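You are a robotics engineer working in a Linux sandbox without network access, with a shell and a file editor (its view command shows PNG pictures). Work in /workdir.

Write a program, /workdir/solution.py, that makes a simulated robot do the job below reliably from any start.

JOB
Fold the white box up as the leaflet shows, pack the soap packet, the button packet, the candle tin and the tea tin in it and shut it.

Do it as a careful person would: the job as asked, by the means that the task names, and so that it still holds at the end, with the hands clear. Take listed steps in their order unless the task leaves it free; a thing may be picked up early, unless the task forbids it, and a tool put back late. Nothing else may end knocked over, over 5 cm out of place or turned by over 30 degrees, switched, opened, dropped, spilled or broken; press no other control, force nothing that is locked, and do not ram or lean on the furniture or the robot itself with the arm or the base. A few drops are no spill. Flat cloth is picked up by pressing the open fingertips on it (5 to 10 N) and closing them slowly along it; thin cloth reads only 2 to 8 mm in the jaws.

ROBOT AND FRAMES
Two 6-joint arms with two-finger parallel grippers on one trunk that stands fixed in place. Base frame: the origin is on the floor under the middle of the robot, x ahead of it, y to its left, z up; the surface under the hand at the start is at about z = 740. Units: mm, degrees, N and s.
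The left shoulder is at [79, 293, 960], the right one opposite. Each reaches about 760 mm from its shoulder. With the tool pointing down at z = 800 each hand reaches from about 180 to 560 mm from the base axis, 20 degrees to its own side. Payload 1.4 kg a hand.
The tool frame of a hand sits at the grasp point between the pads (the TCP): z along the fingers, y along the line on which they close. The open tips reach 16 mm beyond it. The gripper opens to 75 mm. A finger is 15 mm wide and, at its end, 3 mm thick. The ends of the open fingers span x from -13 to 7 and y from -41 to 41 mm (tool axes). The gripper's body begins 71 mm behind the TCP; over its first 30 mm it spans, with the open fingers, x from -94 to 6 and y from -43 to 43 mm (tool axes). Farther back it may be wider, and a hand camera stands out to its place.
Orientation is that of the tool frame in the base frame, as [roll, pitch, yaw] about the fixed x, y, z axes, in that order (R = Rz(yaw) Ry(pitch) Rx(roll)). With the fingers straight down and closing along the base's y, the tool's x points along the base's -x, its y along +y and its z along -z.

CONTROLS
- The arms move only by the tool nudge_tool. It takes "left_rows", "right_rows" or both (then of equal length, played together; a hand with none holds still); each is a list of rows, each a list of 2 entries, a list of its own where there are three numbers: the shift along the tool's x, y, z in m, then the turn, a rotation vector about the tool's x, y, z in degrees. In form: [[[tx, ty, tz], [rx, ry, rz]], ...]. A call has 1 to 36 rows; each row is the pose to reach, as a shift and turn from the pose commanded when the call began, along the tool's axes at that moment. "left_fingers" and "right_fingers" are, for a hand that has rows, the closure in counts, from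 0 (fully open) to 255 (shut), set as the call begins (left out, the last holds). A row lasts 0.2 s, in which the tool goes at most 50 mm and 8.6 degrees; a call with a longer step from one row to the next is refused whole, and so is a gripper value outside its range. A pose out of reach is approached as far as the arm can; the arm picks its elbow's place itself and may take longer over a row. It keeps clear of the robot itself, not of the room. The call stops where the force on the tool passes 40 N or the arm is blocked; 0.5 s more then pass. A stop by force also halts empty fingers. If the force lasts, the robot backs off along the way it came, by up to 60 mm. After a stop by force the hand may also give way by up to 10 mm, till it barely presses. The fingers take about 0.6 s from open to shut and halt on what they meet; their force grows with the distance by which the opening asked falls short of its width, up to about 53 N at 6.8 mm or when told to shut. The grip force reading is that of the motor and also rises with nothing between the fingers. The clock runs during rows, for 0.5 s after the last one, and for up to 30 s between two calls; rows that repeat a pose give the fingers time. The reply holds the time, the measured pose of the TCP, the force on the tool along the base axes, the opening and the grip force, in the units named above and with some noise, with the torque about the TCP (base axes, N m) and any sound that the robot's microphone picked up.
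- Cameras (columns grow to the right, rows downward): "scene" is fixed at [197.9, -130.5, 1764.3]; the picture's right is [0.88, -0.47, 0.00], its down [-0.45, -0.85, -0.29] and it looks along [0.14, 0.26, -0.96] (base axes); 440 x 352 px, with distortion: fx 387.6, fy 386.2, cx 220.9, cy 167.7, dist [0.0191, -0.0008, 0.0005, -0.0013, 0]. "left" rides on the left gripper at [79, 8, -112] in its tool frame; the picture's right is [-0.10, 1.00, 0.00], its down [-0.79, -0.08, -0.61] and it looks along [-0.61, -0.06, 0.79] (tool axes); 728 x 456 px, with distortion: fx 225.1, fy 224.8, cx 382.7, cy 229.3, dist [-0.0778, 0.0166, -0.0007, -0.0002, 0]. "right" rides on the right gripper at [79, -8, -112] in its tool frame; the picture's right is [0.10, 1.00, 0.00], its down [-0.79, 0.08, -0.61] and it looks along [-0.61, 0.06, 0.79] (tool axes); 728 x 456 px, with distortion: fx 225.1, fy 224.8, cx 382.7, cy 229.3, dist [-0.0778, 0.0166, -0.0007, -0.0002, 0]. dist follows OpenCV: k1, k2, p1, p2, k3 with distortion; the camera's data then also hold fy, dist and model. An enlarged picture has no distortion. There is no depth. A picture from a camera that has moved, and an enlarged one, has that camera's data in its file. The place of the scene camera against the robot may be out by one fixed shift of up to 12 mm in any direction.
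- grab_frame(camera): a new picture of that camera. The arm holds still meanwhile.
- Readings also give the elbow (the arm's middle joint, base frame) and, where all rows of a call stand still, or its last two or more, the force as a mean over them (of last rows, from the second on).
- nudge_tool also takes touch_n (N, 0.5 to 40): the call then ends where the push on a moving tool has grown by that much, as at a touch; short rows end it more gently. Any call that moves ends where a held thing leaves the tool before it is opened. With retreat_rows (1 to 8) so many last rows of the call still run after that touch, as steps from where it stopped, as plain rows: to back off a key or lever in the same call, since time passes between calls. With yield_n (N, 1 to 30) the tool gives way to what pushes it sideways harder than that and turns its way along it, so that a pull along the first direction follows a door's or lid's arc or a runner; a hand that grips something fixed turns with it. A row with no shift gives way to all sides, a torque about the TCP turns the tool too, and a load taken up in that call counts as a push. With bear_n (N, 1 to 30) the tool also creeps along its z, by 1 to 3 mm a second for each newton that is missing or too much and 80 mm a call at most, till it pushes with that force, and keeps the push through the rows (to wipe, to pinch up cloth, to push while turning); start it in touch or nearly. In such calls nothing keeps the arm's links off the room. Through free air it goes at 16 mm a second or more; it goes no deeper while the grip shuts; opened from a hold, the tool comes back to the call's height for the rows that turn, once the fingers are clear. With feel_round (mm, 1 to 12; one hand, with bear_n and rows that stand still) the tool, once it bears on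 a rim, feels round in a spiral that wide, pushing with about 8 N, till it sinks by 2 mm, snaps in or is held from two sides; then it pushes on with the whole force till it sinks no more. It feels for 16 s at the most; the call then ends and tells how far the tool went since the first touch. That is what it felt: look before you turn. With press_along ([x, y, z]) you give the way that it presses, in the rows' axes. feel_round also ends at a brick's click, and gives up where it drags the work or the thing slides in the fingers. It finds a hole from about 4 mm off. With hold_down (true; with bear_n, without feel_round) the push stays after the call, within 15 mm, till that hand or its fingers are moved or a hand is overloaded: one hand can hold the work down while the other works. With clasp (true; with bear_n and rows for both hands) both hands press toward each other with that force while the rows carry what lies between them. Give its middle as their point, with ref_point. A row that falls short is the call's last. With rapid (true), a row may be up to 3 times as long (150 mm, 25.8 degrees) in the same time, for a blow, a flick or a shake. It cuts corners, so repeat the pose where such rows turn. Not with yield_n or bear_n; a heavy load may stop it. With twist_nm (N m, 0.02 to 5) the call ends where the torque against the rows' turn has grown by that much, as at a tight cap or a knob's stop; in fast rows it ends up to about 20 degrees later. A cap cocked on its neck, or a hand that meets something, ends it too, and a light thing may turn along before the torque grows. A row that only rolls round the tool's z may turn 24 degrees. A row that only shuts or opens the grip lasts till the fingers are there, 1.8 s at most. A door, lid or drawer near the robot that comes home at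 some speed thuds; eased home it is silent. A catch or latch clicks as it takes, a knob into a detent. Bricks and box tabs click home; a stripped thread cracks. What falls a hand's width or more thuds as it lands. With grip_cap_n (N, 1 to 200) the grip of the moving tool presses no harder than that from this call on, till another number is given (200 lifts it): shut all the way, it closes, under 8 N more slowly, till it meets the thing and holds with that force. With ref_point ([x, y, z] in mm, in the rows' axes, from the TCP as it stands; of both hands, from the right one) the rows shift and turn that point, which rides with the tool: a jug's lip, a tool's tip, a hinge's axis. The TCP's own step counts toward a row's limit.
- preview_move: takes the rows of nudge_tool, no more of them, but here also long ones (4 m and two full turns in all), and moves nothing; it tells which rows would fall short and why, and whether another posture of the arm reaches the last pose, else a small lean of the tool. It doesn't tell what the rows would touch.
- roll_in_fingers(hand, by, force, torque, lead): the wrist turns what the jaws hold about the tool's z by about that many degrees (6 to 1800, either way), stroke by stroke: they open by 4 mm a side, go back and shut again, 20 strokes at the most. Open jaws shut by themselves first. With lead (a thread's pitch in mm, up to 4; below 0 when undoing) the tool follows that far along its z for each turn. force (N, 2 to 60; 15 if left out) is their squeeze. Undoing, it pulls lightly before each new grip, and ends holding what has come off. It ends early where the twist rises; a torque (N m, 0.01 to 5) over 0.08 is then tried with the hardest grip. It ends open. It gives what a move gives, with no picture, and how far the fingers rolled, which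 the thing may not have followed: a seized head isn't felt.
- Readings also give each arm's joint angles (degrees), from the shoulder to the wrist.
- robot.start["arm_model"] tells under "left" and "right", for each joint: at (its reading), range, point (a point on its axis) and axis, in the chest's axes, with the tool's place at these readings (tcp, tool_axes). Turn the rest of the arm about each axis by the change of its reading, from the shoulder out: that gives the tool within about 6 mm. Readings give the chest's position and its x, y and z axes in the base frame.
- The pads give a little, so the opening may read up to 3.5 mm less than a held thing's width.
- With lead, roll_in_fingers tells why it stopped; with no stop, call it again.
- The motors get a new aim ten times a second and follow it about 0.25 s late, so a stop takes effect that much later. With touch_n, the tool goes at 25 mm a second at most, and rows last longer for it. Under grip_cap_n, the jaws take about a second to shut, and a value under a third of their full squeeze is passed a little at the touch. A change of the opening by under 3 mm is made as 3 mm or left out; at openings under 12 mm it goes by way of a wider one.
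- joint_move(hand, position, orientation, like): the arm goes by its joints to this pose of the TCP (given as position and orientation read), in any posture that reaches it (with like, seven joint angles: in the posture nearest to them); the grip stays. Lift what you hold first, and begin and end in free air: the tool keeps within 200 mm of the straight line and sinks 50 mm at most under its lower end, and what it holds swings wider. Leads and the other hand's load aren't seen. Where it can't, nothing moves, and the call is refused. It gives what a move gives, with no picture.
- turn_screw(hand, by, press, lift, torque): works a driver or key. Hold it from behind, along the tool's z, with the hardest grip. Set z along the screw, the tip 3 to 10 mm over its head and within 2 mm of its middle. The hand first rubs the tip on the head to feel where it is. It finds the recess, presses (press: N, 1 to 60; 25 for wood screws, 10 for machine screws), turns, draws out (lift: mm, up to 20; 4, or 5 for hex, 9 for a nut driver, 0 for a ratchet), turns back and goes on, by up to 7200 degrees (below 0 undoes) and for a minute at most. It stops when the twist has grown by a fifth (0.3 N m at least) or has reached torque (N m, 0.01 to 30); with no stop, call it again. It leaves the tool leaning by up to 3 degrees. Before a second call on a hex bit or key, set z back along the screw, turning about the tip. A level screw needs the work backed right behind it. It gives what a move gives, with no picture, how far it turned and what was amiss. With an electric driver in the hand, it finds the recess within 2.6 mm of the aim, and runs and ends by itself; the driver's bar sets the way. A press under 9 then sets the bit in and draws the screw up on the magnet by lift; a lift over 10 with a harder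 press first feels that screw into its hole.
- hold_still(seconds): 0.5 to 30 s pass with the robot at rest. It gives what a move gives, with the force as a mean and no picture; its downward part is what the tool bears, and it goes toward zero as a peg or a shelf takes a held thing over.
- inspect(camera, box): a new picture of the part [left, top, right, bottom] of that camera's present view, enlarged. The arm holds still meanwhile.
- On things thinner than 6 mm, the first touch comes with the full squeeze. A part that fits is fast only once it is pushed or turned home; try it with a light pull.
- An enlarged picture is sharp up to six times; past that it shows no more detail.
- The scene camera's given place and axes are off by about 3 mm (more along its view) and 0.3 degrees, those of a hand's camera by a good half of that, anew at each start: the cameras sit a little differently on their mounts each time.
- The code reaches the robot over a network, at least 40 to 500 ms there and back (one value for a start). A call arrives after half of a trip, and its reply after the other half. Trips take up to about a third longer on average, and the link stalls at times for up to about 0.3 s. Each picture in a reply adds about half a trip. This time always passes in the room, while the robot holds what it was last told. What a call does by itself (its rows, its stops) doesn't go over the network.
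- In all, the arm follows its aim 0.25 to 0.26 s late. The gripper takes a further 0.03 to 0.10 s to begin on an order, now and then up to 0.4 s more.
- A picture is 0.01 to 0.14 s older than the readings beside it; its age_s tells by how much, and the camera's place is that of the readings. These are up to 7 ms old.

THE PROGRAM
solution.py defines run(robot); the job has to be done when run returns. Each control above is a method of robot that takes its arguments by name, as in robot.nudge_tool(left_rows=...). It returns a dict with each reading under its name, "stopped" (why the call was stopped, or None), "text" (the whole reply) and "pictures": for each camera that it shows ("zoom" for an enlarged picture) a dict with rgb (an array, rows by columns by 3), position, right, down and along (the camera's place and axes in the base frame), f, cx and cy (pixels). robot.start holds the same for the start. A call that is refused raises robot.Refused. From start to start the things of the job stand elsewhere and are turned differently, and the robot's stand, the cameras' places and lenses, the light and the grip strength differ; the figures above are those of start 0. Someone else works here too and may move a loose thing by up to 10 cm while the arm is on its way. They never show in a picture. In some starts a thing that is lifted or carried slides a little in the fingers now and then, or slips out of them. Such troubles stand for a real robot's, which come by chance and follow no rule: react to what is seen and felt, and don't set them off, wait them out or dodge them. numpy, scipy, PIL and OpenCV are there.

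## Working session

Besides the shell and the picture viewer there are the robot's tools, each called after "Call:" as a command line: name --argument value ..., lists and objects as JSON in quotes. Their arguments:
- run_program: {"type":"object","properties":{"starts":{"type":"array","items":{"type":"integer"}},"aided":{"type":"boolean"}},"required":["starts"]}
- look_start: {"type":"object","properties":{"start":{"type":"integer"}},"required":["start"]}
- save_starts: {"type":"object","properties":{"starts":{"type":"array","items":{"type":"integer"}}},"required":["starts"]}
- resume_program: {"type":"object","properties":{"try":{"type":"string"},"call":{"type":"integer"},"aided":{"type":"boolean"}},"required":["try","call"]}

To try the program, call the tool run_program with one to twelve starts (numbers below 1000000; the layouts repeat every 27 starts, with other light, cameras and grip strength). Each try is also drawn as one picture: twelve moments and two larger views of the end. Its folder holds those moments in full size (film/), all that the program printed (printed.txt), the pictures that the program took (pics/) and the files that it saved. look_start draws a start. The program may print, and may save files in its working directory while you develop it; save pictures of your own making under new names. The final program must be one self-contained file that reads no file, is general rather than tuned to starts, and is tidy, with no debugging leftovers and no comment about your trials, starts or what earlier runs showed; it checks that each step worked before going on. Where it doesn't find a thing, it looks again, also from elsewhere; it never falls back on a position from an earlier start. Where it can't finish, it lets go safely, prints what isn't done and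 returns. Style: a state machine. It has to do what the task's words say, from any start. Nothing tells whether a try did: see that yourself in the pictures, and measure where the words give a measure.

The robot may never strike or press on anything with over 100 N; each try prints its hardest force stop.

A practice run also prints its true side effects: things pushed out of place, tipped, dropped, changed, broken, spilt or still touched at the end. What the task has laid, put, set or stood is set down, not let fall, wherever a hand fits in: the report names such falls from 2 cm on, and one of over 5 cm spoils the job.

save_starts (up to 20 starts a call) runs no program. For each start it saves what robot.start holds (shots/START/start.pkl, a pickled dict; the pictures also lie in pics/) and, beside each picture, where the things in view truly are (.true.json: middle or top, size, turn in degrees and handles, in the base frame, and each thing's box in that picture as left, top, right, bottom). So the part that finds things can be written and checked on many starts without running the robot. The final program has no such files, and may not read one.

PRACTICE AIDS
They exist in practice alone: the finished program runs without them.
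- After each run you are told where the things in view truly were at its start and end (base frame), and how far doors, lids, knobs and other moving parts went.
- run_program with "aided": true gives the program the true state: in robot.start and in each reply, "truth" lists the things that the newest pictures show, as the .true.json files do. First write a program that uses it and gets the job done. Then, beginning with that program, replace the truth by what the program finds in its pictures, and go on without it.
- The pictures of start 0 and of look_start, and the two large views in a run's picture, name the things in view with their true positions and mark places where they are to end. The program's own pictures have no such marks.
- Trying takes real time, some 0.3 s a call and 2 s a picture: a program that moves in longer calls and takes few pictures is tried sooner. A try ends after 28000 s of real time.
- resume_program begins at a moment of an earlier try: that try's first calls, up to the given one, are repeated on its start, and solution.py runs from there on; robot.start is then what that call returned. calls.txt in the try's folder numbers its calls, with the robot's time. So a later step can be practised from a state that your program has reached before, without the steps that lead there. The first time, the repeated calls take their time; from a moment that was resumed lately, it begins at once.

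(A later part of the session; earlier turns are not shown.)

```bash
cd /workdir && cat src/scene.py
```

```text
# ---------------------------------------------------------------- looking and getting about

def sight(distance):
    """The point of the tool that lies so far along the part of its camera's view that the fingers leave free."""
    return np.array([79 - 0.25 * distance, 0, -112 + 0.968 * distance])


class Scene:
    """What is known of the box, the things and the table; the looks that keep it up to date; and ways through the air."""

    # place over the table, lean and yaw of the left hand, in which it looks at the flat blank to learn its arm's errors
    SURVEY = [((390, 110, 150), (0, 10), 0), ((340, 130, 70), (-10, 35), -45), ((500, 90, 70), (-25, 25), 20),
              ((470, 120, 110), (0, 15), -60), ((340, 80, 60), (-25, 20), 10), ((410, 100, 60), (10, 20), -10)]
    LOOKS = [(305, 20, 0.66), (350, 10, 0.6), (325, 34, 0.5)]       # distance, outward lean, share of edges that must fit

    def __init__(self, rig):
        self.rig, self.arms, self.tracker = rig, rig.arms, Tracker(rig)
        self.things, self.table = things_to_pack(), None
        self.views = [self.tracker.view(hand, rig.robot.start['pictures'][hand]) for hand in HANDS]
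        self.choices = []                           # what the creases may have done since the last look

    @property
    def box(self):
        return self.tracker.box

    def obstacles(self, without):
        """Points on everything that a hand must not run into."""
        points = [self.box.edges()] if self.box else [np.zeros((1, 3))]
        if self.table:
            points.append(MAP[::2, ::2][self.table.taken[::2, ::2]] + 45 * Z)
        for thing in self.things:
            if thing is not without and thing.place is not None:
                points.append(MAP[paint(np.zeros(MAP.shape[:2], np.uint8), thing.corners()) > 0] + thing.size[2] * Z)
        return np.concatenate(points)

    def rise(self, T, gap, points, beside, below):
        """How far a hand has to rise from a pose to stay clear of the points, by so much beside and below it."""
        parts = gripper_parts(gap) + bracket_parts() + [np.array([[-32, -gap / 2, 0], [32, gap / 2, 16]])] * (below > 0)
        low, high = np.array([(part.min(0), part.max(0)) for part in parts]).transpose(1, 0, 2)
        low, high = low - [beside, beside, np.inf], high + [beside, beside, below]
        points = points[np.linalg.norm(points - T[:3, 3], axis=1) < 260]
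        for height in range(0, 200, 8):
            local = apply(inverse(raised(T, height)), points)[:, None]
            if not ((local > low) & (local < high)).all(2).any():
                break
        return height

    def fly(self, goals, without=None, **options):
        """Move hands to their goals, over whatever lies on the way."""
        points, paths = self.obstacles(without), {}
        for hand, goal in goals.items():
            arm, d = self.arms[hand], difference(goal, self.arms[hand].aim)
            steps = int(max(np.linalg.norm(d[:3]) / 28, np.linalg.norm(d[3:]) / 7)) + 1
            way = [blend(arm.aim, goal, k / steps) for k in range(steps + 1)]
            gap = max(arm.gap, options.get('gaps', {}).get(hand, 0))
            heights = np.pad([self.rise(T, gap, points, 14, 22) for T in way], 1)
            paths[hand] = [arm.drawn_in(raised(T, heights[k:k + 3].max())) for k, T in enumerate(way)] + way[-1:]
        self.rig.move(paths, **options)

    def park(self, *hands):
        self.fly({hand: tool((320, SIDE[hand] * 290, TABLE + 160), (0, SIDE[hand] * 10)) for hand in hands})

    def watch(self, targets, distance, outward, yaw=0.0):
        """Let each of some hands take a picture of its target."""
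        def viewpoints(hand):
            for lean, nearer in product(range(0, -50, -8), (0, 30)):
                yield tool(targets[hand], (lean, SIDE[hand] * outward), SIDE[hand] * yaw, sight(distance - nearer))

        self.fly({hand: first(T for T in viewpoints(hand) if self.arms[hand].reaches([T])) for hand in targets}, dwell=1)
        self.views = [self.tracker.view(hand, self.rig.picture(hand)) for hand in targets]
        return self.views

    def notice(self, views, contact=3):
        """Note where the views show the things that are still to be packed; gives those that they show."""
        shown = []
        for thing in (thing for thing in self.things if not thing.packed):
            sightings = list(filter(None, (thing.seek(view, self.tracker.tints[view.hand], contact) for view in views)))
            if sightings:
                _, thing.place, thing.yaw = min(sightings, key=lambda sighting: sighting[0])
                shown.append(thing)
        return shown

    def shown(self, things, points):
        """For each of the latest views, how many pixels within the hull of some points have the colour of one of these things."""
        return [sum(thing.shows_within(view, self.tracker.tints[view.hand], points) for thing in things) for view in self.views]

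    def survey(self):
        """Find the flat blank, learn the arms' errors from its edges, and map the table."""
        tracker, views, prior = self.tracker, list(self.views), self.tracker.save()
        tracker.tints = {view.hand: table_tint(view) for view in views}
        apparent = find_blank(views)
        tracker.box = apparent[0]
        if tracker.fit(views, (12, 7, 4, 3, 2), apparent) < 0.5:
            tracker.restore(prior)
            self.watch({hand: np.array([400, SIDE[hand] * 60, TABLE]) for hand in HANDS}, 340, 15)
            raise Failure('the flat box is not in sight')
        middle = self.box.point(56, 0)
        offset = np.array([np.clip(middle[0] - 423, -60, 10), np.clip(middle[1], -70, 70), TABLE])
        for p, (forward, outward), yaw in self.SURVEY:
            self.fly({hand: tool(offset + np.multiply(p, [1, s, 1]), (forward, s * outward), s * yaw) for hand, s in SIDE.items()},
                     dwell=1)
            views += [tracker.view(hand, self.rig.picture(hand)) for hand in HANDS]
            tracker.fit(views[-2:], (16, 10, 6, 4, 3, 2))
        views += self.watch({hand: np.array([400, SIDE[hand] * 330, TABLE]) for hand in HANDS}, 340, -10, 30)
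        tracker.spread = prior[1].copy()
        if tracker.fit(views, (3, 2, 2)) < 0.6:
            tracker.restore(prior)
            raise Failure('the pictures of the flat box do not agree')
        self.table = Table(views, self.tracker.tints, self.box, self.notice(views))

    def look(self, u=20.0):
        """Look at the box, about the point u of its middle line, and bring its model up to date."""
        known, higher = self.tracker.save(), max(self.box.edges()[:, 2].max() - TABLE - 100, 0)
        for distance, outward, enough in self.LOOKS:
            target = self.box.point(u, 0)
            views = self.watch({hand: target + SIDE[hand] * 50 * Y for hand in HANDS}, distance + higher, outward)
            for far in (False, True):
                if self.tracker.follow(views, self.choices, far) > enough:
                    self.choices = []
                    self.notice(views)
                    return
                self.tracker.restore(known)
        raise Failure('the box is not as expected')

    def locate(self, thing):
        """Look at a thing from close by, and search the table for it if it is not where it was."""
        places = [np.array([x, y, TABLE]) for x, y in product((270, 420, 570), (-380, -200, 0, 200, 380))]
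        if thing.place is not None:
            places = [thing.place] + sorted(places, key=lambda p: np.linalg.norm(p - thing.place))
        for place in places:
            hand = 'left' if place[1] > 0 else 'right'
            self.park(OTHER[hand])
            if thing in self.notice(self.watch({hand: place}, 260 if place is places[0] else 320, 0)):
                if np.linalg.norm(thing.place - place) < 60 or thing in self.notice(self.watch({hand: thing.place}, 260, 0)):
                    return
        raise Failure(f'the {thing.name} is not in sight')


# ---------------------------------------------------------------- carrying things

class Porter:
    """Picks the things up and sets them down."""

    OPENING, HEIGHT = 70.0, 6.0         # of the fingers before they grip, and of their ends over the thing's foot

    def __init__(self, scene):
        self.scene, self.rig, self.arms = scene, scene.rig, scene.arms
        self.load = None                # the hand that holds a thing, the thing, and the hand's pose in the thing's frame

    def grips(self, thing, hand, upright):
        """Poses of a hand, in the thing's frame, in which it can take the thing where it lies; the best come first."""
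        arm, points = self.arms[hand], self.scene.obstacles(thing)
        way = thing.place - arm.points[1]
        natural = np.degrees(np.arctan2(way[1], way[0])) / 2 - thing.yaw
        turns = range(0, 360, 20) if thing.is_round else (0, 180) if upright else (0, 180, 90, 270)
        for lean, yaw in sorted(product((0,) if upright else (0, -12, -24, -34, 12, 24), turns), key=lambda option: (
                2 * abs(option[0]) + abs(wrap(option[1] - natural)) / 3 + 100 * (not thing.is_round and option[1] % 180 > 0))):
            grip = pose(np.zeros(3), turn(yaw * Z)) @ tool(self.HEIGHT * Z, (lean, 0))
            T = thing.frame @ grip
            if arm.reaches([raised(T, 60), T]) and not self.scene.rise(T, self.OPENING, points, 3, 0):
                yield grip

    def pick(self, thing, hand, grip):
        """Take a thing, once the camera has shown it between the fingers."""
        scene, arm, T = self.scene, self.arms[hand], thing.frame @ grip
        width = abs(grip[:2, 1]) @ thing.size[:2] if not thing.is_round else thing.size[0]
        scene.fly({hand: raised(T, 34)}, thing, gaps={hand: 75 if width > 50 else self.OPENING}, grip_cap_n=200, dwell=1)
        for height, contact in ((34, 3), (0, 120)):
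            place, yaw = thing.place, thing.yaw
            if thing not in scene.notice([scene.tracker.view(hand, self.rig.picture(hand))], contact):
                raise Failure(f'the {thing.name} is no longer under the hand')
            turned = 0.0 if thing.is_round else wrap(2 * (thing.yaw - yaw)) / 2
            thing.yaw = yaw + turned
            if np.linalg.norm(thing.place - place) > (14 if height else 7) or abs(turned) > 15:
                raise Failure(f'the {thing.name} has moved')
            T = thing.frame @ grip
            trailing = np.clip(arm.aim - arm.place, -6, 6)[:3, 3] * [1, 1, 0]
            self.rig.move({hand: [pose(trailing) @ raised(T, w) for w in (height, 0)]}, speed=50, dwell=1)
        grip = inverse(thing.frame) @ arm.place
        if abs(self.rig.grip(hand, 0, 12) - width + 1.5) > 4.5:
            raise Failure(f'the {thing.name} is not well between the fingers')
        self.load = hand, thing, pose(-(apply(grip, TIP) @ grip[:3, 1]) * grip[:3, 1]) @ grip

    def put(self, frame):
        """Carry the load to a place, and set it down."""
        hand, thing, grip = self.load
        arm, T = self.arms[hand], frame @ grip
        gap, start = arm.gap, raised(arm.aim, 32)
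        self.rig.move({hand: start}, speed=80)
        self.scene.fly({hand: raised(T, 32)}, thing, speed=120, dwell=1)
        trailing = np.clip(arm.aim - arm.place, -6, 6)[:3, 3] * [1, 1, 0]
        if abs(arm.gap - gap) > 4:
            raise Failure(f'the {thing.name} has slipped')
        self.rig.move({hand: [pose(trailing) @ raised(T, w) for w in (28, 8)]}, speed=60)
        self.rig.move({hand: pose(trailing) @ T}, speed=25, dwell=2, pushes={hand: (-2.0 * Z, TIP)})
        if (arm.place - T)[2, 3] > 7:
            raise Failure(f'the {thing.name} does not come down')
        self.load, thing.place, thing.yaw = None, frame[:3, 3], turn_of(frame)[2]
        self.rig.move({hand: pose(trailing) @ T})
        self.rig.grip(hand, gap + 8)
        self.rig.move({hand: arm.drawn_in(raised(arm.aim, 60))}, speed=80)

    def give_back(self):
        """Set a load down where it was taken, unless it has left the fingers."""
        if self.load:
            hand, thing, _ = self.load
            try:
                if self.arms[hand].gap > 30:
                    self.put(thing.frame)
            finally:
                self.load = None

    def free_places(self, thing, busy):
        """Places for a thing, the best first: out of the way of the work and of all else, in easy reach, and near."""
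        table, cells = self.scene.table, busy | self.scene.table.taken | ~self.scene.table.seen
        for other in self.scene.things:
            if other is not thing and other.place is not None:
                cells = cells | (np.linalg.norm(MAP - other.place, axis=-1) < 42)
        easy = (np.hypot(MAP[..., 0] - 60, np.abs(MAP[..., 1]) - 300) < 445) & (np.abs(MAP[..., 1]) < 470)
        easy &= (MAP[..., 0] > max(table.front + 50, 265)) & (MAP[..., 1] * thing.place[1] >= 0)
        merit = np.minimum(distance_to(cells), 58) - 0.04 * np.linalg.norm(MAP - thing.place, axis=-1)
        return MAP[easy][np.argsort(-merit[easy])[:40:4]]

    def put_aside(self, thing, busy):
        """Move a thing to a free place."""
        self.scene.locate(thing)
        hand = 'left' if thing.place[1] > 0 else 'right'
        options = ((grip, pose(place, turn(yaw * Z))) for grip in self.grips(thing, hand, False)
                   for place in self.free_places(thing, busy) for yaw in self.yaws(thing, grip))
        grip, frame = first((grip, frame) for grip, frame in options
                            if self.arms[hand].reaches([raised(frame @ grip, 60), frame @ grip]))
        self.pick(thing, hand, grip)
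        self.put(frame)

    @staticmethod
    def yaws(thing, grip):
        """Yaws of a thing that leave its long side along x, or a round one in the hand that closes along y."""
        held = np.degrees(np.arctan2(-grip[0, 1], grip[1, 1]))
        return [-held] if thing.is_round else sorted((0, 180), key=lambda yaw: abs(wrap(yaw + held)))
```

```bash
cd /workdir && cat src/job.py
```

```text
# ---------------------------------------------------------------- the job

def both(name, angle):
    return {f'{hand} {name}': angle for hand in HANDS}


WALLED = both('side', 90) | both('front ear', 90) | both('back ear', 90)
TRAY = WALLED | {'front': 90, 'rim': 90, 'inner': 90}
SHUT = TRAY | both('wing', 92) | {'back': 88, 'lid': 89, 'flap': 90}

# The searches that find the shape of the front wall and its inner wall, be they loose or latched; and that of the lid.
FRONT = [[{'front': front, 'rim': min(bend, 50), 'inner': max(bend - 50, 0)} for front in range(0, 67, 6) for bend in range(0, 127, 6)],
         span({'front': (0, 66)}), span({'inner': (-6, 78)}), [{}, TRAY], [both('front ear', angle) for angle in range(58, 91, 4)]]
LID = [span({'back': (24, 90), 'lid': (0, 66), 'flap': (60, 60)}, 6) + span({'back': (82, 88), 'lid': (72, 90), 'flap': (90, 90)}, 6),
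       span({'lid': (0, 92)}), span({'back': (24, 92)}), span({'flap': (45, 96)})]

# For each place that the box is worked on: where the hands come low there (u from and to, v to both sides),
# and how the box is folded when it leaves.
STATIONS = {'walls': ((-135, 135, 178), WALLED), 'front': ((-262, -170, 45), TRAY),
            'wings': ((140, 240, 180), TRAY | both('wing', 90)), 'lid': ((240, 325, 45), SHUT)}
SPOTS = {'soap packet': (27, -50), 'button packet': (-20, -50), 'candle tin': (17, 58), 'tea tin': (-12, 10)}
TRAY_ROOM = CUBE * [62, 92, 12] + [3, 0, 14]


def route(box, goal, back):
    """Places of the box on its way to a goal, turning about its middle and staying short of x = back."""
    middle, shape = pose(56 * X), apply(inverse(box.place), box.edges())
    d = difference(goal @ middle, box.place @ middle)
    steps = int(max(np.linalg.norm(d[:3]) / 25, abs(d[5]) / 7.5, 1)) + 1
    places = [blend(box.place @ middle, goal @ middle, (k + 1) / steps) @ inverse(middle) for k in range(steps)]
    return [box.place] + [pose(-max(apply(place, shape)[:, 0].max() - back, 0) * X) @ place for place in places]


class Job:
    """The state machine. Each state looks at what is there, does the next piece of its step, and names the next state."""

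    STEPS = {'survey': 'find the flat box', 'sides': 'fold the sides up', 'ears': 'fold the ears in',
             'front': 'fold the front wall and roll the inner wall in', 'tabs': 'press the tabs home',
             'wings': "fold the lid's wings", 'flap': "fold the lid's flap", 'lid': 'raise the lid',
             'pack': 'pack the things', 'shut': 'shut the box'}

    def __init__(self, robot):
        self.rig = Rig(robot)
        self.scene = Scene(self.rig)
        self.hands, self.porter = Hands(self.rig, self.scene.tracker), Porter(self.scene)
        self.state, self.tries, self.troubles = 'survey', Counter(), Counter()

    @property
    def box(self):
        return self.scene.box

    def run(self):
        while self.state != 'done':
            try:
                self.state = getattr(self, self.state)()
            except Failure as failure:
                print(f'Trouble while trying to {self.STEPS[self.state]}: {failure}')
                self.troubles[self.state] += 1
                self.back_off()
                if isinstance(failure, Exhausted) or self.troubles[self.state] > 8:
                    steps = list(self.STEPS)
                    print('Not done:', '; '.join(self.STEPS[step] for step in steps[steps.index(self.state):]))
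                    return
        print('The box is folded, packed and shut.')

    def attempt(self, what, limit, *choices):
        """Count a try at something, note what it may do to the creases, and give the number of earlier tries."""
        if self.tries[what] >= limit:
            raise Exhausted(f'could not {what} in {limit} tries')
        self.tries[what] += 1
        self.scene.choices = list(choices)
        return self.tries[what] - 1

    def back_off(self):
        """Stop pushing, set down what is carried, draw both hands out of the work, and make their commands known again."""
        for step in (lambda: self.rig.move({hand: arm.place for hand, arm in self.rig.arms.items()}), self.porter.give_back,
                     lambda: self.hands.withdraw('right'), lambda: self.hands.withdraw('left'), self.rig.settle):
            try:
                step()
            except Failure as failure:
                print('Trouble while backing off:', failure)

    # ---- where the box is worked on

    def station(self, name):
        front, back = self.scene.table.front, self.scene.table.back
        x, y, heading = {'walls': (np.clip(back - 298, 292, max(front + 90, 340)), 0, 0), 'front': (max(front + 75, 335), 0, 90),
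                         'wings': (max(front + 5, 248), 0, 0), 'lid': (max(front + 70, 325), -60, 90)}[name]
        return pose([x, y, TABLE], turn(heading * Z))

    def work_area(self, name):
        """The cells that the box and the hands will sweep, from the way to this station on."""
        box, cells, names = self.box, footprint(self.box), list(STATIONS)
        for name in names[names.index(name):]:
            (near, far, wide), folds = STATIONS[name]
            for place in route(box, self.station(name), self.scene.table.back - 6):
                footprint(Box(place, box.angles), cells)
            box = Box(self.station(name), folds)
            paint(cells, apply(box.place, [(u, v, 0) for u in (near, far) for v in (-wide, wide)]))
        return cells > 0

    def ready_at(self, name, u):
        """Look at the box. If a thing is in the way or the box is not at its station, see to that and give False."""
        self.scene.look(u)
        busy = self.work_area(name)
        room = distance_to(busy)
        for thing in self.scene.things:
            if thing.place is None:
                self.scene.locate(thing)
            if not thing.packed and min(room[cell_of(p)] for p in thing.corners()) < 10 and self.tries[f'move the {thing.name}'] < 4:
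                self.attempt(f'move the {thing.name}', 4)
                self.porter.put_aside(thing, busy)
                return False
        places = route(self.box, self.station(name), self.scene.table.back - 6)
        off = difference(places[-1], self.box.place)
        flat = min(self.box.angles[hand + ' side'] for hand in HANDS) < 60
        shift, spin = (18, 9) if flat else (26, 13) if name == 'walls' else (16, 6)
        cramped = name == 'walls' and min(self.box.point(-100, v)[0] for v in (-137, 137)) < 181
        if np.linalg.norm(off[:2]) < shift and abs(off[5]) < spin and not cramped:
            return True
        self.attempt(f'bring the box to where its {name} can be folded', 16)
        if flat:
            stages = np.ceil(abs(off[5]) / 46 + 0.01)
            self.hands.drag(places[:1 + int(np.ceil((len(places) - 1) / stages))])
        else:
            hand, grip, count = self.hands.wall_to_grip(places)
            self.scene.park(OTHER[hand])
            self.hands.shift(hand, grip, places[:count])
        return False

    def fold_panel(self, hand, name, holder, pry, fold):
        """Start a panel's crease if it lies flat, or else hold the box down and fold the panel over."""
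        angle = self.box.angles[name]
        if angle < 3.5:
            self.attempt(f'start the crease of the {name}', 6, span({name: (0, 45)}, 1.5))
            self.hands.pry(hand, name, **pry)
        else:
            again = self.attempt(f'fold the {name}', 5, span({name: (0, 110)}))
            self.scene.park(hand)
            self.hands.hold(*holder)
            self.hands.fold(hand, name, **fold | {'goal': fold['goal'] + 3 * again})
            self.hands.lift_off(OTHER[hand])

    # ---- the states

    def survey(self):
        self.scene.survey()
        return 'sides'

    def sides(self):
        if not self.ready_at('walls', 20):
            return 'sides'
        for hand, s in SIDE.items():
            if self.box.angles[hand + ' side'] < 72:
                self.fold_panel(hand, hand + ' side', (self.hands.upright(OTHER[hand], 20), (0, -s * 25, 2), 14),
                                dict(goal=24, press=22, squeeze=14), dict(goal=140, radius=39, wait=8))
                return 'sides'
        return 'ears'

    def ears(self):
        """The front ears are left short of square, so that they lie against the front wall when its inner wall comes over them."""
        if not self.ready_at('walls', 20):
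            return 'ears'
        now = self.box.angles
        for (hand, s), (ear, enough) in product(SIDE.items(), (('back', 84), ('front', 62))):
            name = f'{hand} {ear} ear'
            if now[name] < enough:
                standing = [span({other: (54, 105)}) for other in WALLED if other != name and now[other] > 54]
                again = self.attempt(f'fold the {name}', 5, *standing, span({name: (0, 114)}))
                if ear == 'back':
                    self.hands.hold(self.hands.upright(OTHER[hand], 25, 6), (-10, -s * 20, 2), 14)
                    self.hands.fold_back_ear(hand, name, 156 + 2 * min(again, 2), 3 + 2 * again)
                else:
                    self.hands.hold(self.hands.upright(OTHER[hand], 30), (26, -s * 2, 2), 14)
                    self.hands.fold_front_ear(hand, name, 134 + 3 * min(again, 2))
                self.hands.lift_off(OTHER[hand])
                return 'ears'
        return 'front'

    def front(self):
        if not self.ready_at('front', -40):
            return 'front'
        now = self.box.angles
        if now['front'] > 78:
            return 'tabs'
        self.rig.heard = ''
        if now['front'] < 25 or now['rim'] < 15:
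            self.attempt('raise the front wall', 4, *FRONT)
            self.hands.raise_front()
        else:
            self.attempt('roll the inner wall in', 7, *FRONT)
            self.hands.roll_inner_wall()
        return 'front'

    def tabs(self):
        self.scene.look(-40)
        if self.box.angles['front'] <= 78:
            return 'front'
        if self.tries['press the tabs home'] and self.rig.heard.count('click') >= 2:
            self.scene.tracker.fix({name: angle for name, angle in TRAY.items() if 'back' not in name})
            return 'wings'
        again = self.attempt('press the tabs home', 6, *FRONT)
        self.scene.park('left')
        self.hands.press_rim((0, -45, 45)[again % 3], 22 + again / 2)
        return 'tabs'

    def wings(self):
        if not self.ready_at('wings', 130):
            return 'wings'
        for hand, s in SIDE.items():
            if self.box.angles[hand + ' wing'] < 87:
                self.fold_panel(hand, hand + ' wing', (self.hands.upright(OTHER[hand], 22, -12), (185, -s * 10, 2), 16),
                                dict(goal=29, press=22, squeeze=14, slide=4 * s), dict(goal=159, radius=32, wait=6, slide=4 * s))
                return 'wings'
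        return 'flap'

    def flap(self):
        if not self.ready_at('lid', 150):
            return 'flap'
        if self.box.angles['flap'] > 44:
            return 'lid'
        self.fold_panel('left', 'flap', (self.hands.upright('right', 27), (185, 0, 2), 20),
                        dict(goal=29, press=24, squeeze=15), dict(goal=106, radius=32, wait=0))
        return 'flap'

    def lid(self):
        self.scene.look(80)
        if self.box.angles['back'] > 22:
            return 'pack'
        self.attempt('raise the lid', 4, span({'back': (0, 66), 'lid': (0, 60)}, 6), span({'back': (0, 66)}), span({'lid': (0, 60)}))
        self.hands.raise_lid()
        return 'lid'

    def pack(self):
        if not self.ready_at('lid', 40):
            return 'pack'
        for thing in self.scene.things:
            thing.packed = max(self.scene.shown([thing], apply(self.box.place, TRAY_ROOM))) > 30
            if not thing.packed:
                self.attempt(f'pack the {thing.name}', 7)
                self.pack_one(thing)
                return 'pack'
        return 'shut'

    def free_spots(self, thing):
        """Spots in the tray: the thing's own unless another has got there, then others, the least covered first."""
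        def covered(spot):
            top = CUBE * [thing.size[1] / 2 + 4, thing.size[0] / 2, 0] + [*spot, 22]
            return min(self.scene.shown([other for other in self.scene.things if other is not thing], apply(self.box.place, top)))

        own = [SPOTS[thing.name]] if covered(SPOTS[thing.name]) <= 20 else []
        return [self.box.point(*spot, CARD) for spot in own + sorted(product((-20, -5, 10, 25, 40), range(-50, 56, 15)), key=covered)]

    def pack_one(self, thing):
        spots = self.free_spots(thing)
        self.scene.locate(thing)
        hand = 'left' if thing.place[1] > 0 else 'right'
        grip = next(self.porter.grips(thing, hand, True), None)
        if grip is None:
            self.porter.put_aside(thing, self.work_area('lid'))
            return
        axes = turn((turn_of(self.box.place)[2] - 90 + self.porter.yaws(thing, grip)[0]) * Z)
        spot = first(spot for spot in spots if self.rig.arms[hand].reaches([raised(pose(spot, axes) @ grip, 36)], 0.003))
        self.porter.pick(thing, hand, grip)
        self.porter.put(pose(spot, axes))
        thing.packed = True

    def shut(self):
        self.scene.look()
        now = self.box.angles
        presses = self.tries['press the lid down']
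        if presses and now['lid'] + now['back'] > 175 - 2 * presses:
            self.scene.park(*HANDS)
            return 'done'
        if now['lid'] > 68 and now['back'] > 72:
            self.attempt('press the lid down', 4, *LID)
            self.scene.park('left')
            self.hands.press_lid()
        else:
            self.attempt('shut the box', 5, *LID)
            self.hands.shut()
        return 'shut'


def run(robot):
    Job(robot).run()
```

```bash
cd /workdir && cat src/arm.py
```

```text
# ---------------------------------------------------------------- the arms

TIP = np.array([1.5, 0.0, 16.0])        # between the fingers' ends


class Failure(Exception):
    """Something went wrong that another try may mend."""


class Exhausted(Failure):
    """Something was tried as often as makes sense."""


def first(options):
    """The first of the ways that are within reach."""
    for option in options:
        return option
    raise Failure('that is out of reach')


class Arm(Kinematics):
    """One arm: what it reads, what it was told, and where its hand truly is."""

    BACKLASH = np.array([0.11, 0.0, 0.0, 0.05, 0.05, 0.03])
    STIFFNESS = np.radians([72.0, 72.0, 72.0, 10.5, 10.5, 7.0])     # N m for a degree

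    def __init__(self, start, hand):
        super().__init__(start, hand)
        self.hand = hand
        self.offsets = np.zeros(6)          # degrees between the motors' readings and the links
        self.base = np.eye(4)               # how the arm's base stands against its model
        self.slack = np.zeros(6)            # where each link lies in its backlash
        self.take(start)
        self.told, self.told_q, self.home = self.reading, self.q, self.q
        self.strain = np.zeros(6)           # degrees of the command that only serve to push

    def take(self, reply):
        angles = reply[self.hand + '_orientation']
        self.reading = pose(reply[self.hand + '_position'], Rotation.from_euler('xyz', angles, degrees=True).as_matrix())
        self.q = self.solve(self.reading, np.array(reply[self.hand + '_joint angles'])[self.used])[0]
        self.joint_angles = list(reply[self.hand + '_joint angles'])
        self.gap = reply[self.hand + '_finger_gap']

    def sag(self, q):
        """Degrees that the joints give under the hand's weight."""
        T, points, axes = self.chain(q)
        lever = (apply(T, [-44, 0, -95]) - points) / 1000
        return np.einsum('ni,ni->n', axes, np.cross(lever, -10.0 * Z)) * [0, 0, 0.1, 0.45, 0.35, 0]

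    def true_chain(self, q):
        """Like chain, for the motors' angles q, with all that is known of the arm's errors."""
        T, points, axes = self.chain(q + self.offsets + self.sag(q))
        return self.base @ T, apply(self.base, points), axes @ self.base[:3, :3].T

    @property
    def place(self):
        """Where the hand truly is."""
        return self.true_chain(self.q + self.slack)[0]

    @property
    def aim(self):
        """Where the hand would truly be if it had followed its command."""
        return self.true_chain(self.told_q - self.strain)[0]

    def strain_for(self, q, force, tip):
        """How far the command must lie beyond q for a point of the tool to push with a force."""
        T, points, axes = self.true_chain(q)
        return np.einsum('ni,ni->n', axes, np.cross((apply(T, tip) - points) / 1000, force)) / self.STIFFNESS

    def push(self, tip=TIP):
        """The force with which a point of the tool pushes, from how far the joints lag behind their command."""
        slopes = np.array([self.strain_for(self.q, axis, tip) for axis in np.eye(3)]).T
        return np.linalg.lstsq(slopes, self.told_q - self.q, rcond=None)[0]

    def motors_for(self, goal, near):
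        """The motors' angles that truly put the hand at goal, and the room left to the joints' ends."""
        links, room = self.solve(inverse(self.base) @ goal, near + self.offsets)
        q = links - self.offsets - self.sag(links)
        return q, min((q - self.low).min(), (self.high - q).min()) if room > -90 else room

    def clearance(self, q):
        """How far (mm) the open hand and the wrist stay off the robot's own body."""
        T, points, _ = self.chain(q)
        hand = [([79, 0, -112], 42), ([-94, 0, -70], 50)]
        hand += [([x, y, z], size) for x, z, size in ((-15, -45, 42), (0, 5, 24)) for y in (-36, 36)]
        parts = [(apply(T, p), size) for p, size in hand] + [(points[4], 68), (points[3], 85)]
        return min(np.hypot(max(p[0] - 150, 0), max(p[2] - 840, 0)) - size for p, size in parts)

    def room_beyond(self, goal, near, share):
        """The room left to the joints' ends if the pose were farther from the shoulder by a share; -99 past full stretch."""
        return self.motors_for(pose(share * (goal[:3, 3] - self.points[1])) @ goal, near)[1]

    def reaches(self, path, spare=0.025):
        """Whether the hand gets to each of these poses, with room to spare and a share of the arm's length."""
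        q = self.home
        for goal in path:
            q, room = self.motors_for(goal, q)
            if room < 7 or self.clearance(q) < 5 or self.room_beyond(goal, q, spare) < 0:
                return False
        return True

    def drawn_in(self, goal):
        """The pose, drawn toward the shoulder on its level if it would stretch the arm to the full."""
        inward = unit((self.points[1] - goal[:3, 3]) * [1, 1, 0])
        poses = (pose(distance * inward) @ goal for distance in range(0, 100, 6))
        return next((T for T in poses if self.room_beyond(T, self.home, 0.015) > -90), goal)

    def rows(self, qs):
        """The rows that tell the arm these motor angles."""
        steps = [inverse(self.told) @ self.chain(q)[0] for q in qs]
        return {self.hand + '_rows': [[(T[:3, 3] / 1000).tolist(), turn_of(T).tolist()] for T in steps]}

    def played(self, rows):
        """The arm has been told these motor angles."""
        for q, self.strain in rows:
            self.slack = np.clip(self.slack - 0.3 * (q + self.strain - self.told_q), -self.BACKLASH, self.BACKLASH)
            self.told_q = q + self.strain
        self.told = self.chain(self.told_q)[0]


class Rig:
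    """Both arms. Paths are true poses of the hands in the base frame."""

    def __init__(self, robot):
        self.robot = robot
        self.arms = {hand: Arm(robot.start, hand) for hand in HANDS}
        self.heard = ''

    def call(self, control, **arguments):
        try:
            reply = getattr(self.robot, control)(**arguments)
        except self.robot.Refused as refusal:
            raise Failure(f'{control} was refused: {refusal}')
        self.heard += reply.get('heard') or ''
        if control not in ('preview_move', 'grab_frame'):
            for arm in self.arms.values():
                arm.take(reply)
        return reply

    def plan(self, paths, speed, spin, pushes):
        """Motor angles and strain for each row along the paths, which are played side by side, leg for leg."""
        legs = max(len(path) for path in paths.values())
        paths = {hand: [self.arms[hand].aim] + path + path[-1:] * (legs - len(path)) for hand, path in paths.items()}
        strains = {}
        for hand, path in paths.items():
            arm, (forces, tip) = self.arms[hand], pushes.get(hand, (np.zeros(3), TIP))
            q, strains[hand] = arm.told_q - arm.strain, [arm.strain]
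            for goal, force in zip(path[1:], np.broadcast_to(forces, (legs, 3))):
                q = arm.motors_for(goal, q)[0] if force.any() else q
                strains[hand].append(arm.strain_for(q, force, tip))
        clock = [0.0]
        for leg in range(legs):
            time = 0.01
            for hand, path in paths.items():
                d, more = difference(path[leg + 1], path[leg]), np.abs(strains[hand][leg + 1] - strains[hand][leg]).max()
                time = max(time, np.linalg.norm(d[:3]) / speed + more / 25.0, np.linalg.norm(d[3:]) / spin + more / 10.0)
            clock.append(clock[-1] + time / 0.2)
            if clock[-1] - clock[-2] > 0.7:
                clock[-1] = np.ceil(clock[-1])
        rows = {hand: [(self.arms[hand].told_q - self.arms[hand].strain, None)] for hand in paths}
        for t in np.minimum(np.arange(1, np.ceil(clock[-1]) + 1), clock[-1]):
            leg = min(np.searchsorted(clock, t) - 1, legs - 1)
            part = (t - clock[leg]) / (clock[leg + 1] - clock[leg])
            for hand, path in paths.items():
                goal = blend(path[leg], path[leg + 1], part)
                q, room = self.arms[hand].motors_for(goal, rows[hand][-1][0])
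                if room < 1.5:
                    raise Failure(f'the {hand} hand cannot reach {goal[:3, 3].round()}')
                rows[hand].append((q, (1 - part) * strains[hand][leg] + part * strains[hand][leg + 1]))
        return {hand: qs[1:] for hand, qs in rows.items()}

    def move(self, paths, speed=150.0, spin=38.0, gaps=None, dwell=0, pushes=None, **options):
        """Move the hands through their poses, at so many mm and degrees a second.

        gaps: the openings (mm) to set at the beginning. dwell: rows to stand still at the end.
        pushes: for a hand, the force to push with (or one for each pose) and the point of the tool that pushes.
        """
        paths = {hand: path if isinstance(path, list) else [path] for hand, path in paths.items()}
        for hand, gap in (gaps or {}).items():
            paths.setdefault(hand, [self.arms[hand].aim])
            options[hand + '_fingers'] = int(round(np.clip(255 * (1 - gap / 75), 0, 255)))
        rows = {hand: qs + qs[-1:] * dwell for hand, qs in self.plan(paths, speed, spin, pushes or {}).items()}
        for begin in range(0, len(next(iter(rows.values()))), 36):
            part = {}
            for hand, qs in rows.items():
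                part |= self.arms[hand].rows([q + strain for q, strain in qs[begin:begin + 36]])
            preview = self.call('preview_move', **part)['text']
            if 'fall short' in preview:
                raise Failure(preview)
            reply = self.call('nudge_tool', **part, **options)
            if reply['stopped'] or 'out of reach' in reply['text']:
                for arm in self.arms.values():
                    arm.played([(arm.q, np.zeros(6))])
                raise Failure(reply['stopped'] or 'a hand fell short of its goal')
            for hand, qs in rows.items():
                self.arms[hand].played(qs[begin:begin + 36])

    def allows(self, hand, path):
        """Whether the robot would let a hand, with its fingers as they are, go through these poses."""
        arm = self.arms[hand]
        return 'fall short' not in self.call('preview_move', **arm.rows([arm.motors_for(T, arm.home)[0] for T in path]))['text']

    def grip(self, hand, gap, force=200.0):
        """Set the fingers of a hand that stands free, and give the opening that they come to."""
        self.move({}, gaps={hand: gap}, dwell=3 if force > 15 else 7, grip_cap_n=force)
        return self.jaws(hand) if gap == 0 else self.arms[hand].gap

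    def jaws(self, hand):
        """Wait till the fingers of a hand have come to rest, and give their opening."""
        arm = self.arms[hand]
        for _ in range(6):
            before = arm.gap
            self.wait(0.5)
            if abs(arm.gap - before) < 0.7:
                break
        return arm.gap

    def wait(self, seconds):
        self.call('hold_still', seconds=float(seconds))

    def picture(self, hand):
        return self.call('grab_frame', camera=hand)['pictures'][hand]

    def settle(self):
        """After a stop the commanded poses are only roughly known: command, in free air, those that are read."""
        for hand, arm in self.arms.items():
            T, q = arm.reading, arm.q
            angles = Rotation.from_matrix(T[:3, :3]).as_euler('xyz', degrees=True)
            self.call('joint_move', hand=hand, position=T[:3, 3].tolist(), orientation=angles.tolist(), like=arm.joint_angles)
            arm.played([(q, np.zeros(6))])
```

```bash
cd /workdir && cat tools/mc.py; nproc; free -g
```

```text
# random test of reach: mc.py seed count
src=open('/workdir/tools/dry.py').read(); exec(src[:src.index('for arg in sys.argv')].replace('for k in range(0,len(next(iter(plan.values()))),3):','for k in []:'))
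rng=np.random.default_rng(int(sys.argv[1])); ONLY=[int(x) for x in sys.argv[3:]]
def grip(s,h,gap,force=200):
    s.arms[h].gap=gap if gap else sys._getframe(1).f_locals['width']-1; return s.arms[h].gap
Rig.grip=grip
_plan=Rig.plan
def plan(s,paths,*a):
    try: return _plan(s,paths,*a)
    except Failure:
        if ONLY:
            for h,p in paths.items():
                q=s.arms[h].q
                for T in p[:8]: q,room=s.arms[h].motors_for(T,q); print(h,T[:3,3],q,round(room))
        raise
Rig.plan=plan
for it in range(int(sys.argv[2])):
    s=0; r=R(); r.start=st=pickle.load(open(f'shots/{s}/start.pkl','rb')); job=Job(r); sc=job.scene; E=rng.uniform(100,270)
    for a in job.rig.arms.values(): a.offsets=rng.normal(0,1,6)*[.4,.4,.4,2.5,1.5,2.5]+[0,1,0,0,0,0]; a.base=pose([rng.uniform(4,30),0,0])
    V=sc.views; sc.tints=sc.tracker.tints={v.hand:table_tint(v) for v in V}
    sc.tracker.box=Box(pose([E+rng.uniform(170,200),rng.uniform(-50,145),740],turn(rng.uniform(-25,25)*Z)))
    sc.table=Table.__new__(Table); sc.table.front,sc.table.back=E,E+495; sc.table.seen=np.ones(MAP.shape[:2],bool); sc.table.taken=~sc.table.seen
    late=rng.random()<0.5
    if late: sc.tracker.box=Box(pose([*rng.uniform(-12,12,2),0])@job.station('lid'),TRAY|both('wing',95)|{'flap':57,'back':37,'lid':4})
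    t=sc.things[rng.integers(4)]; room=distance_to(footprint(sc.box))
    while True:
        t.place,t.yaw=np.array([rng.uniform(max(E+70,205),min(E+400,630)),rng.uniform(-440,440),740.]),rng.uniform(-180,180)
        if room[cell_of(t.place)]>45: break
    sc.tracker.view=lambda h,p:V[0]; fail=[rng.integers(1,4)]
    def notice(v,c=3):
        if sys._getframe(1).f_code.co_name=='pick':
            fail[0]-=1
            if fail[0]==0: return []
        return [t]
    sc.notice=notice; job.scene.shown=lambda *a:[0]; p0=t.place.round(); log=[]
    if ONLY and it not in ONLY: continue
    for k in range(5):
        if ONLY: print(k,t.place,t.yaw)
        try:
            sc.look(40); y=t.place
            if late: job.pack_one(t)
            else: job.porter.put_aside(t,job.work_area('walls'))
            sc.look(40)
            if t.packed or not late: break
        except Failure as e:
            if 'no longer' not in str(e): log.append(str(e)+' '+'/'.join(f.name for f in traceback.extract_tb(e.__traceback__)[1:-2]))
            job.back_off()
    else: log.append('STUCK')
    if log: print(it,'late' if late else 'flat',round(E),t.name,p0,round(t.yaw),Counter(log))
print('done')
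2
               total        used        free      shared  buff/cache   available
Mem:               3           0           3           0           0           3
Swap:              0           0           0
```

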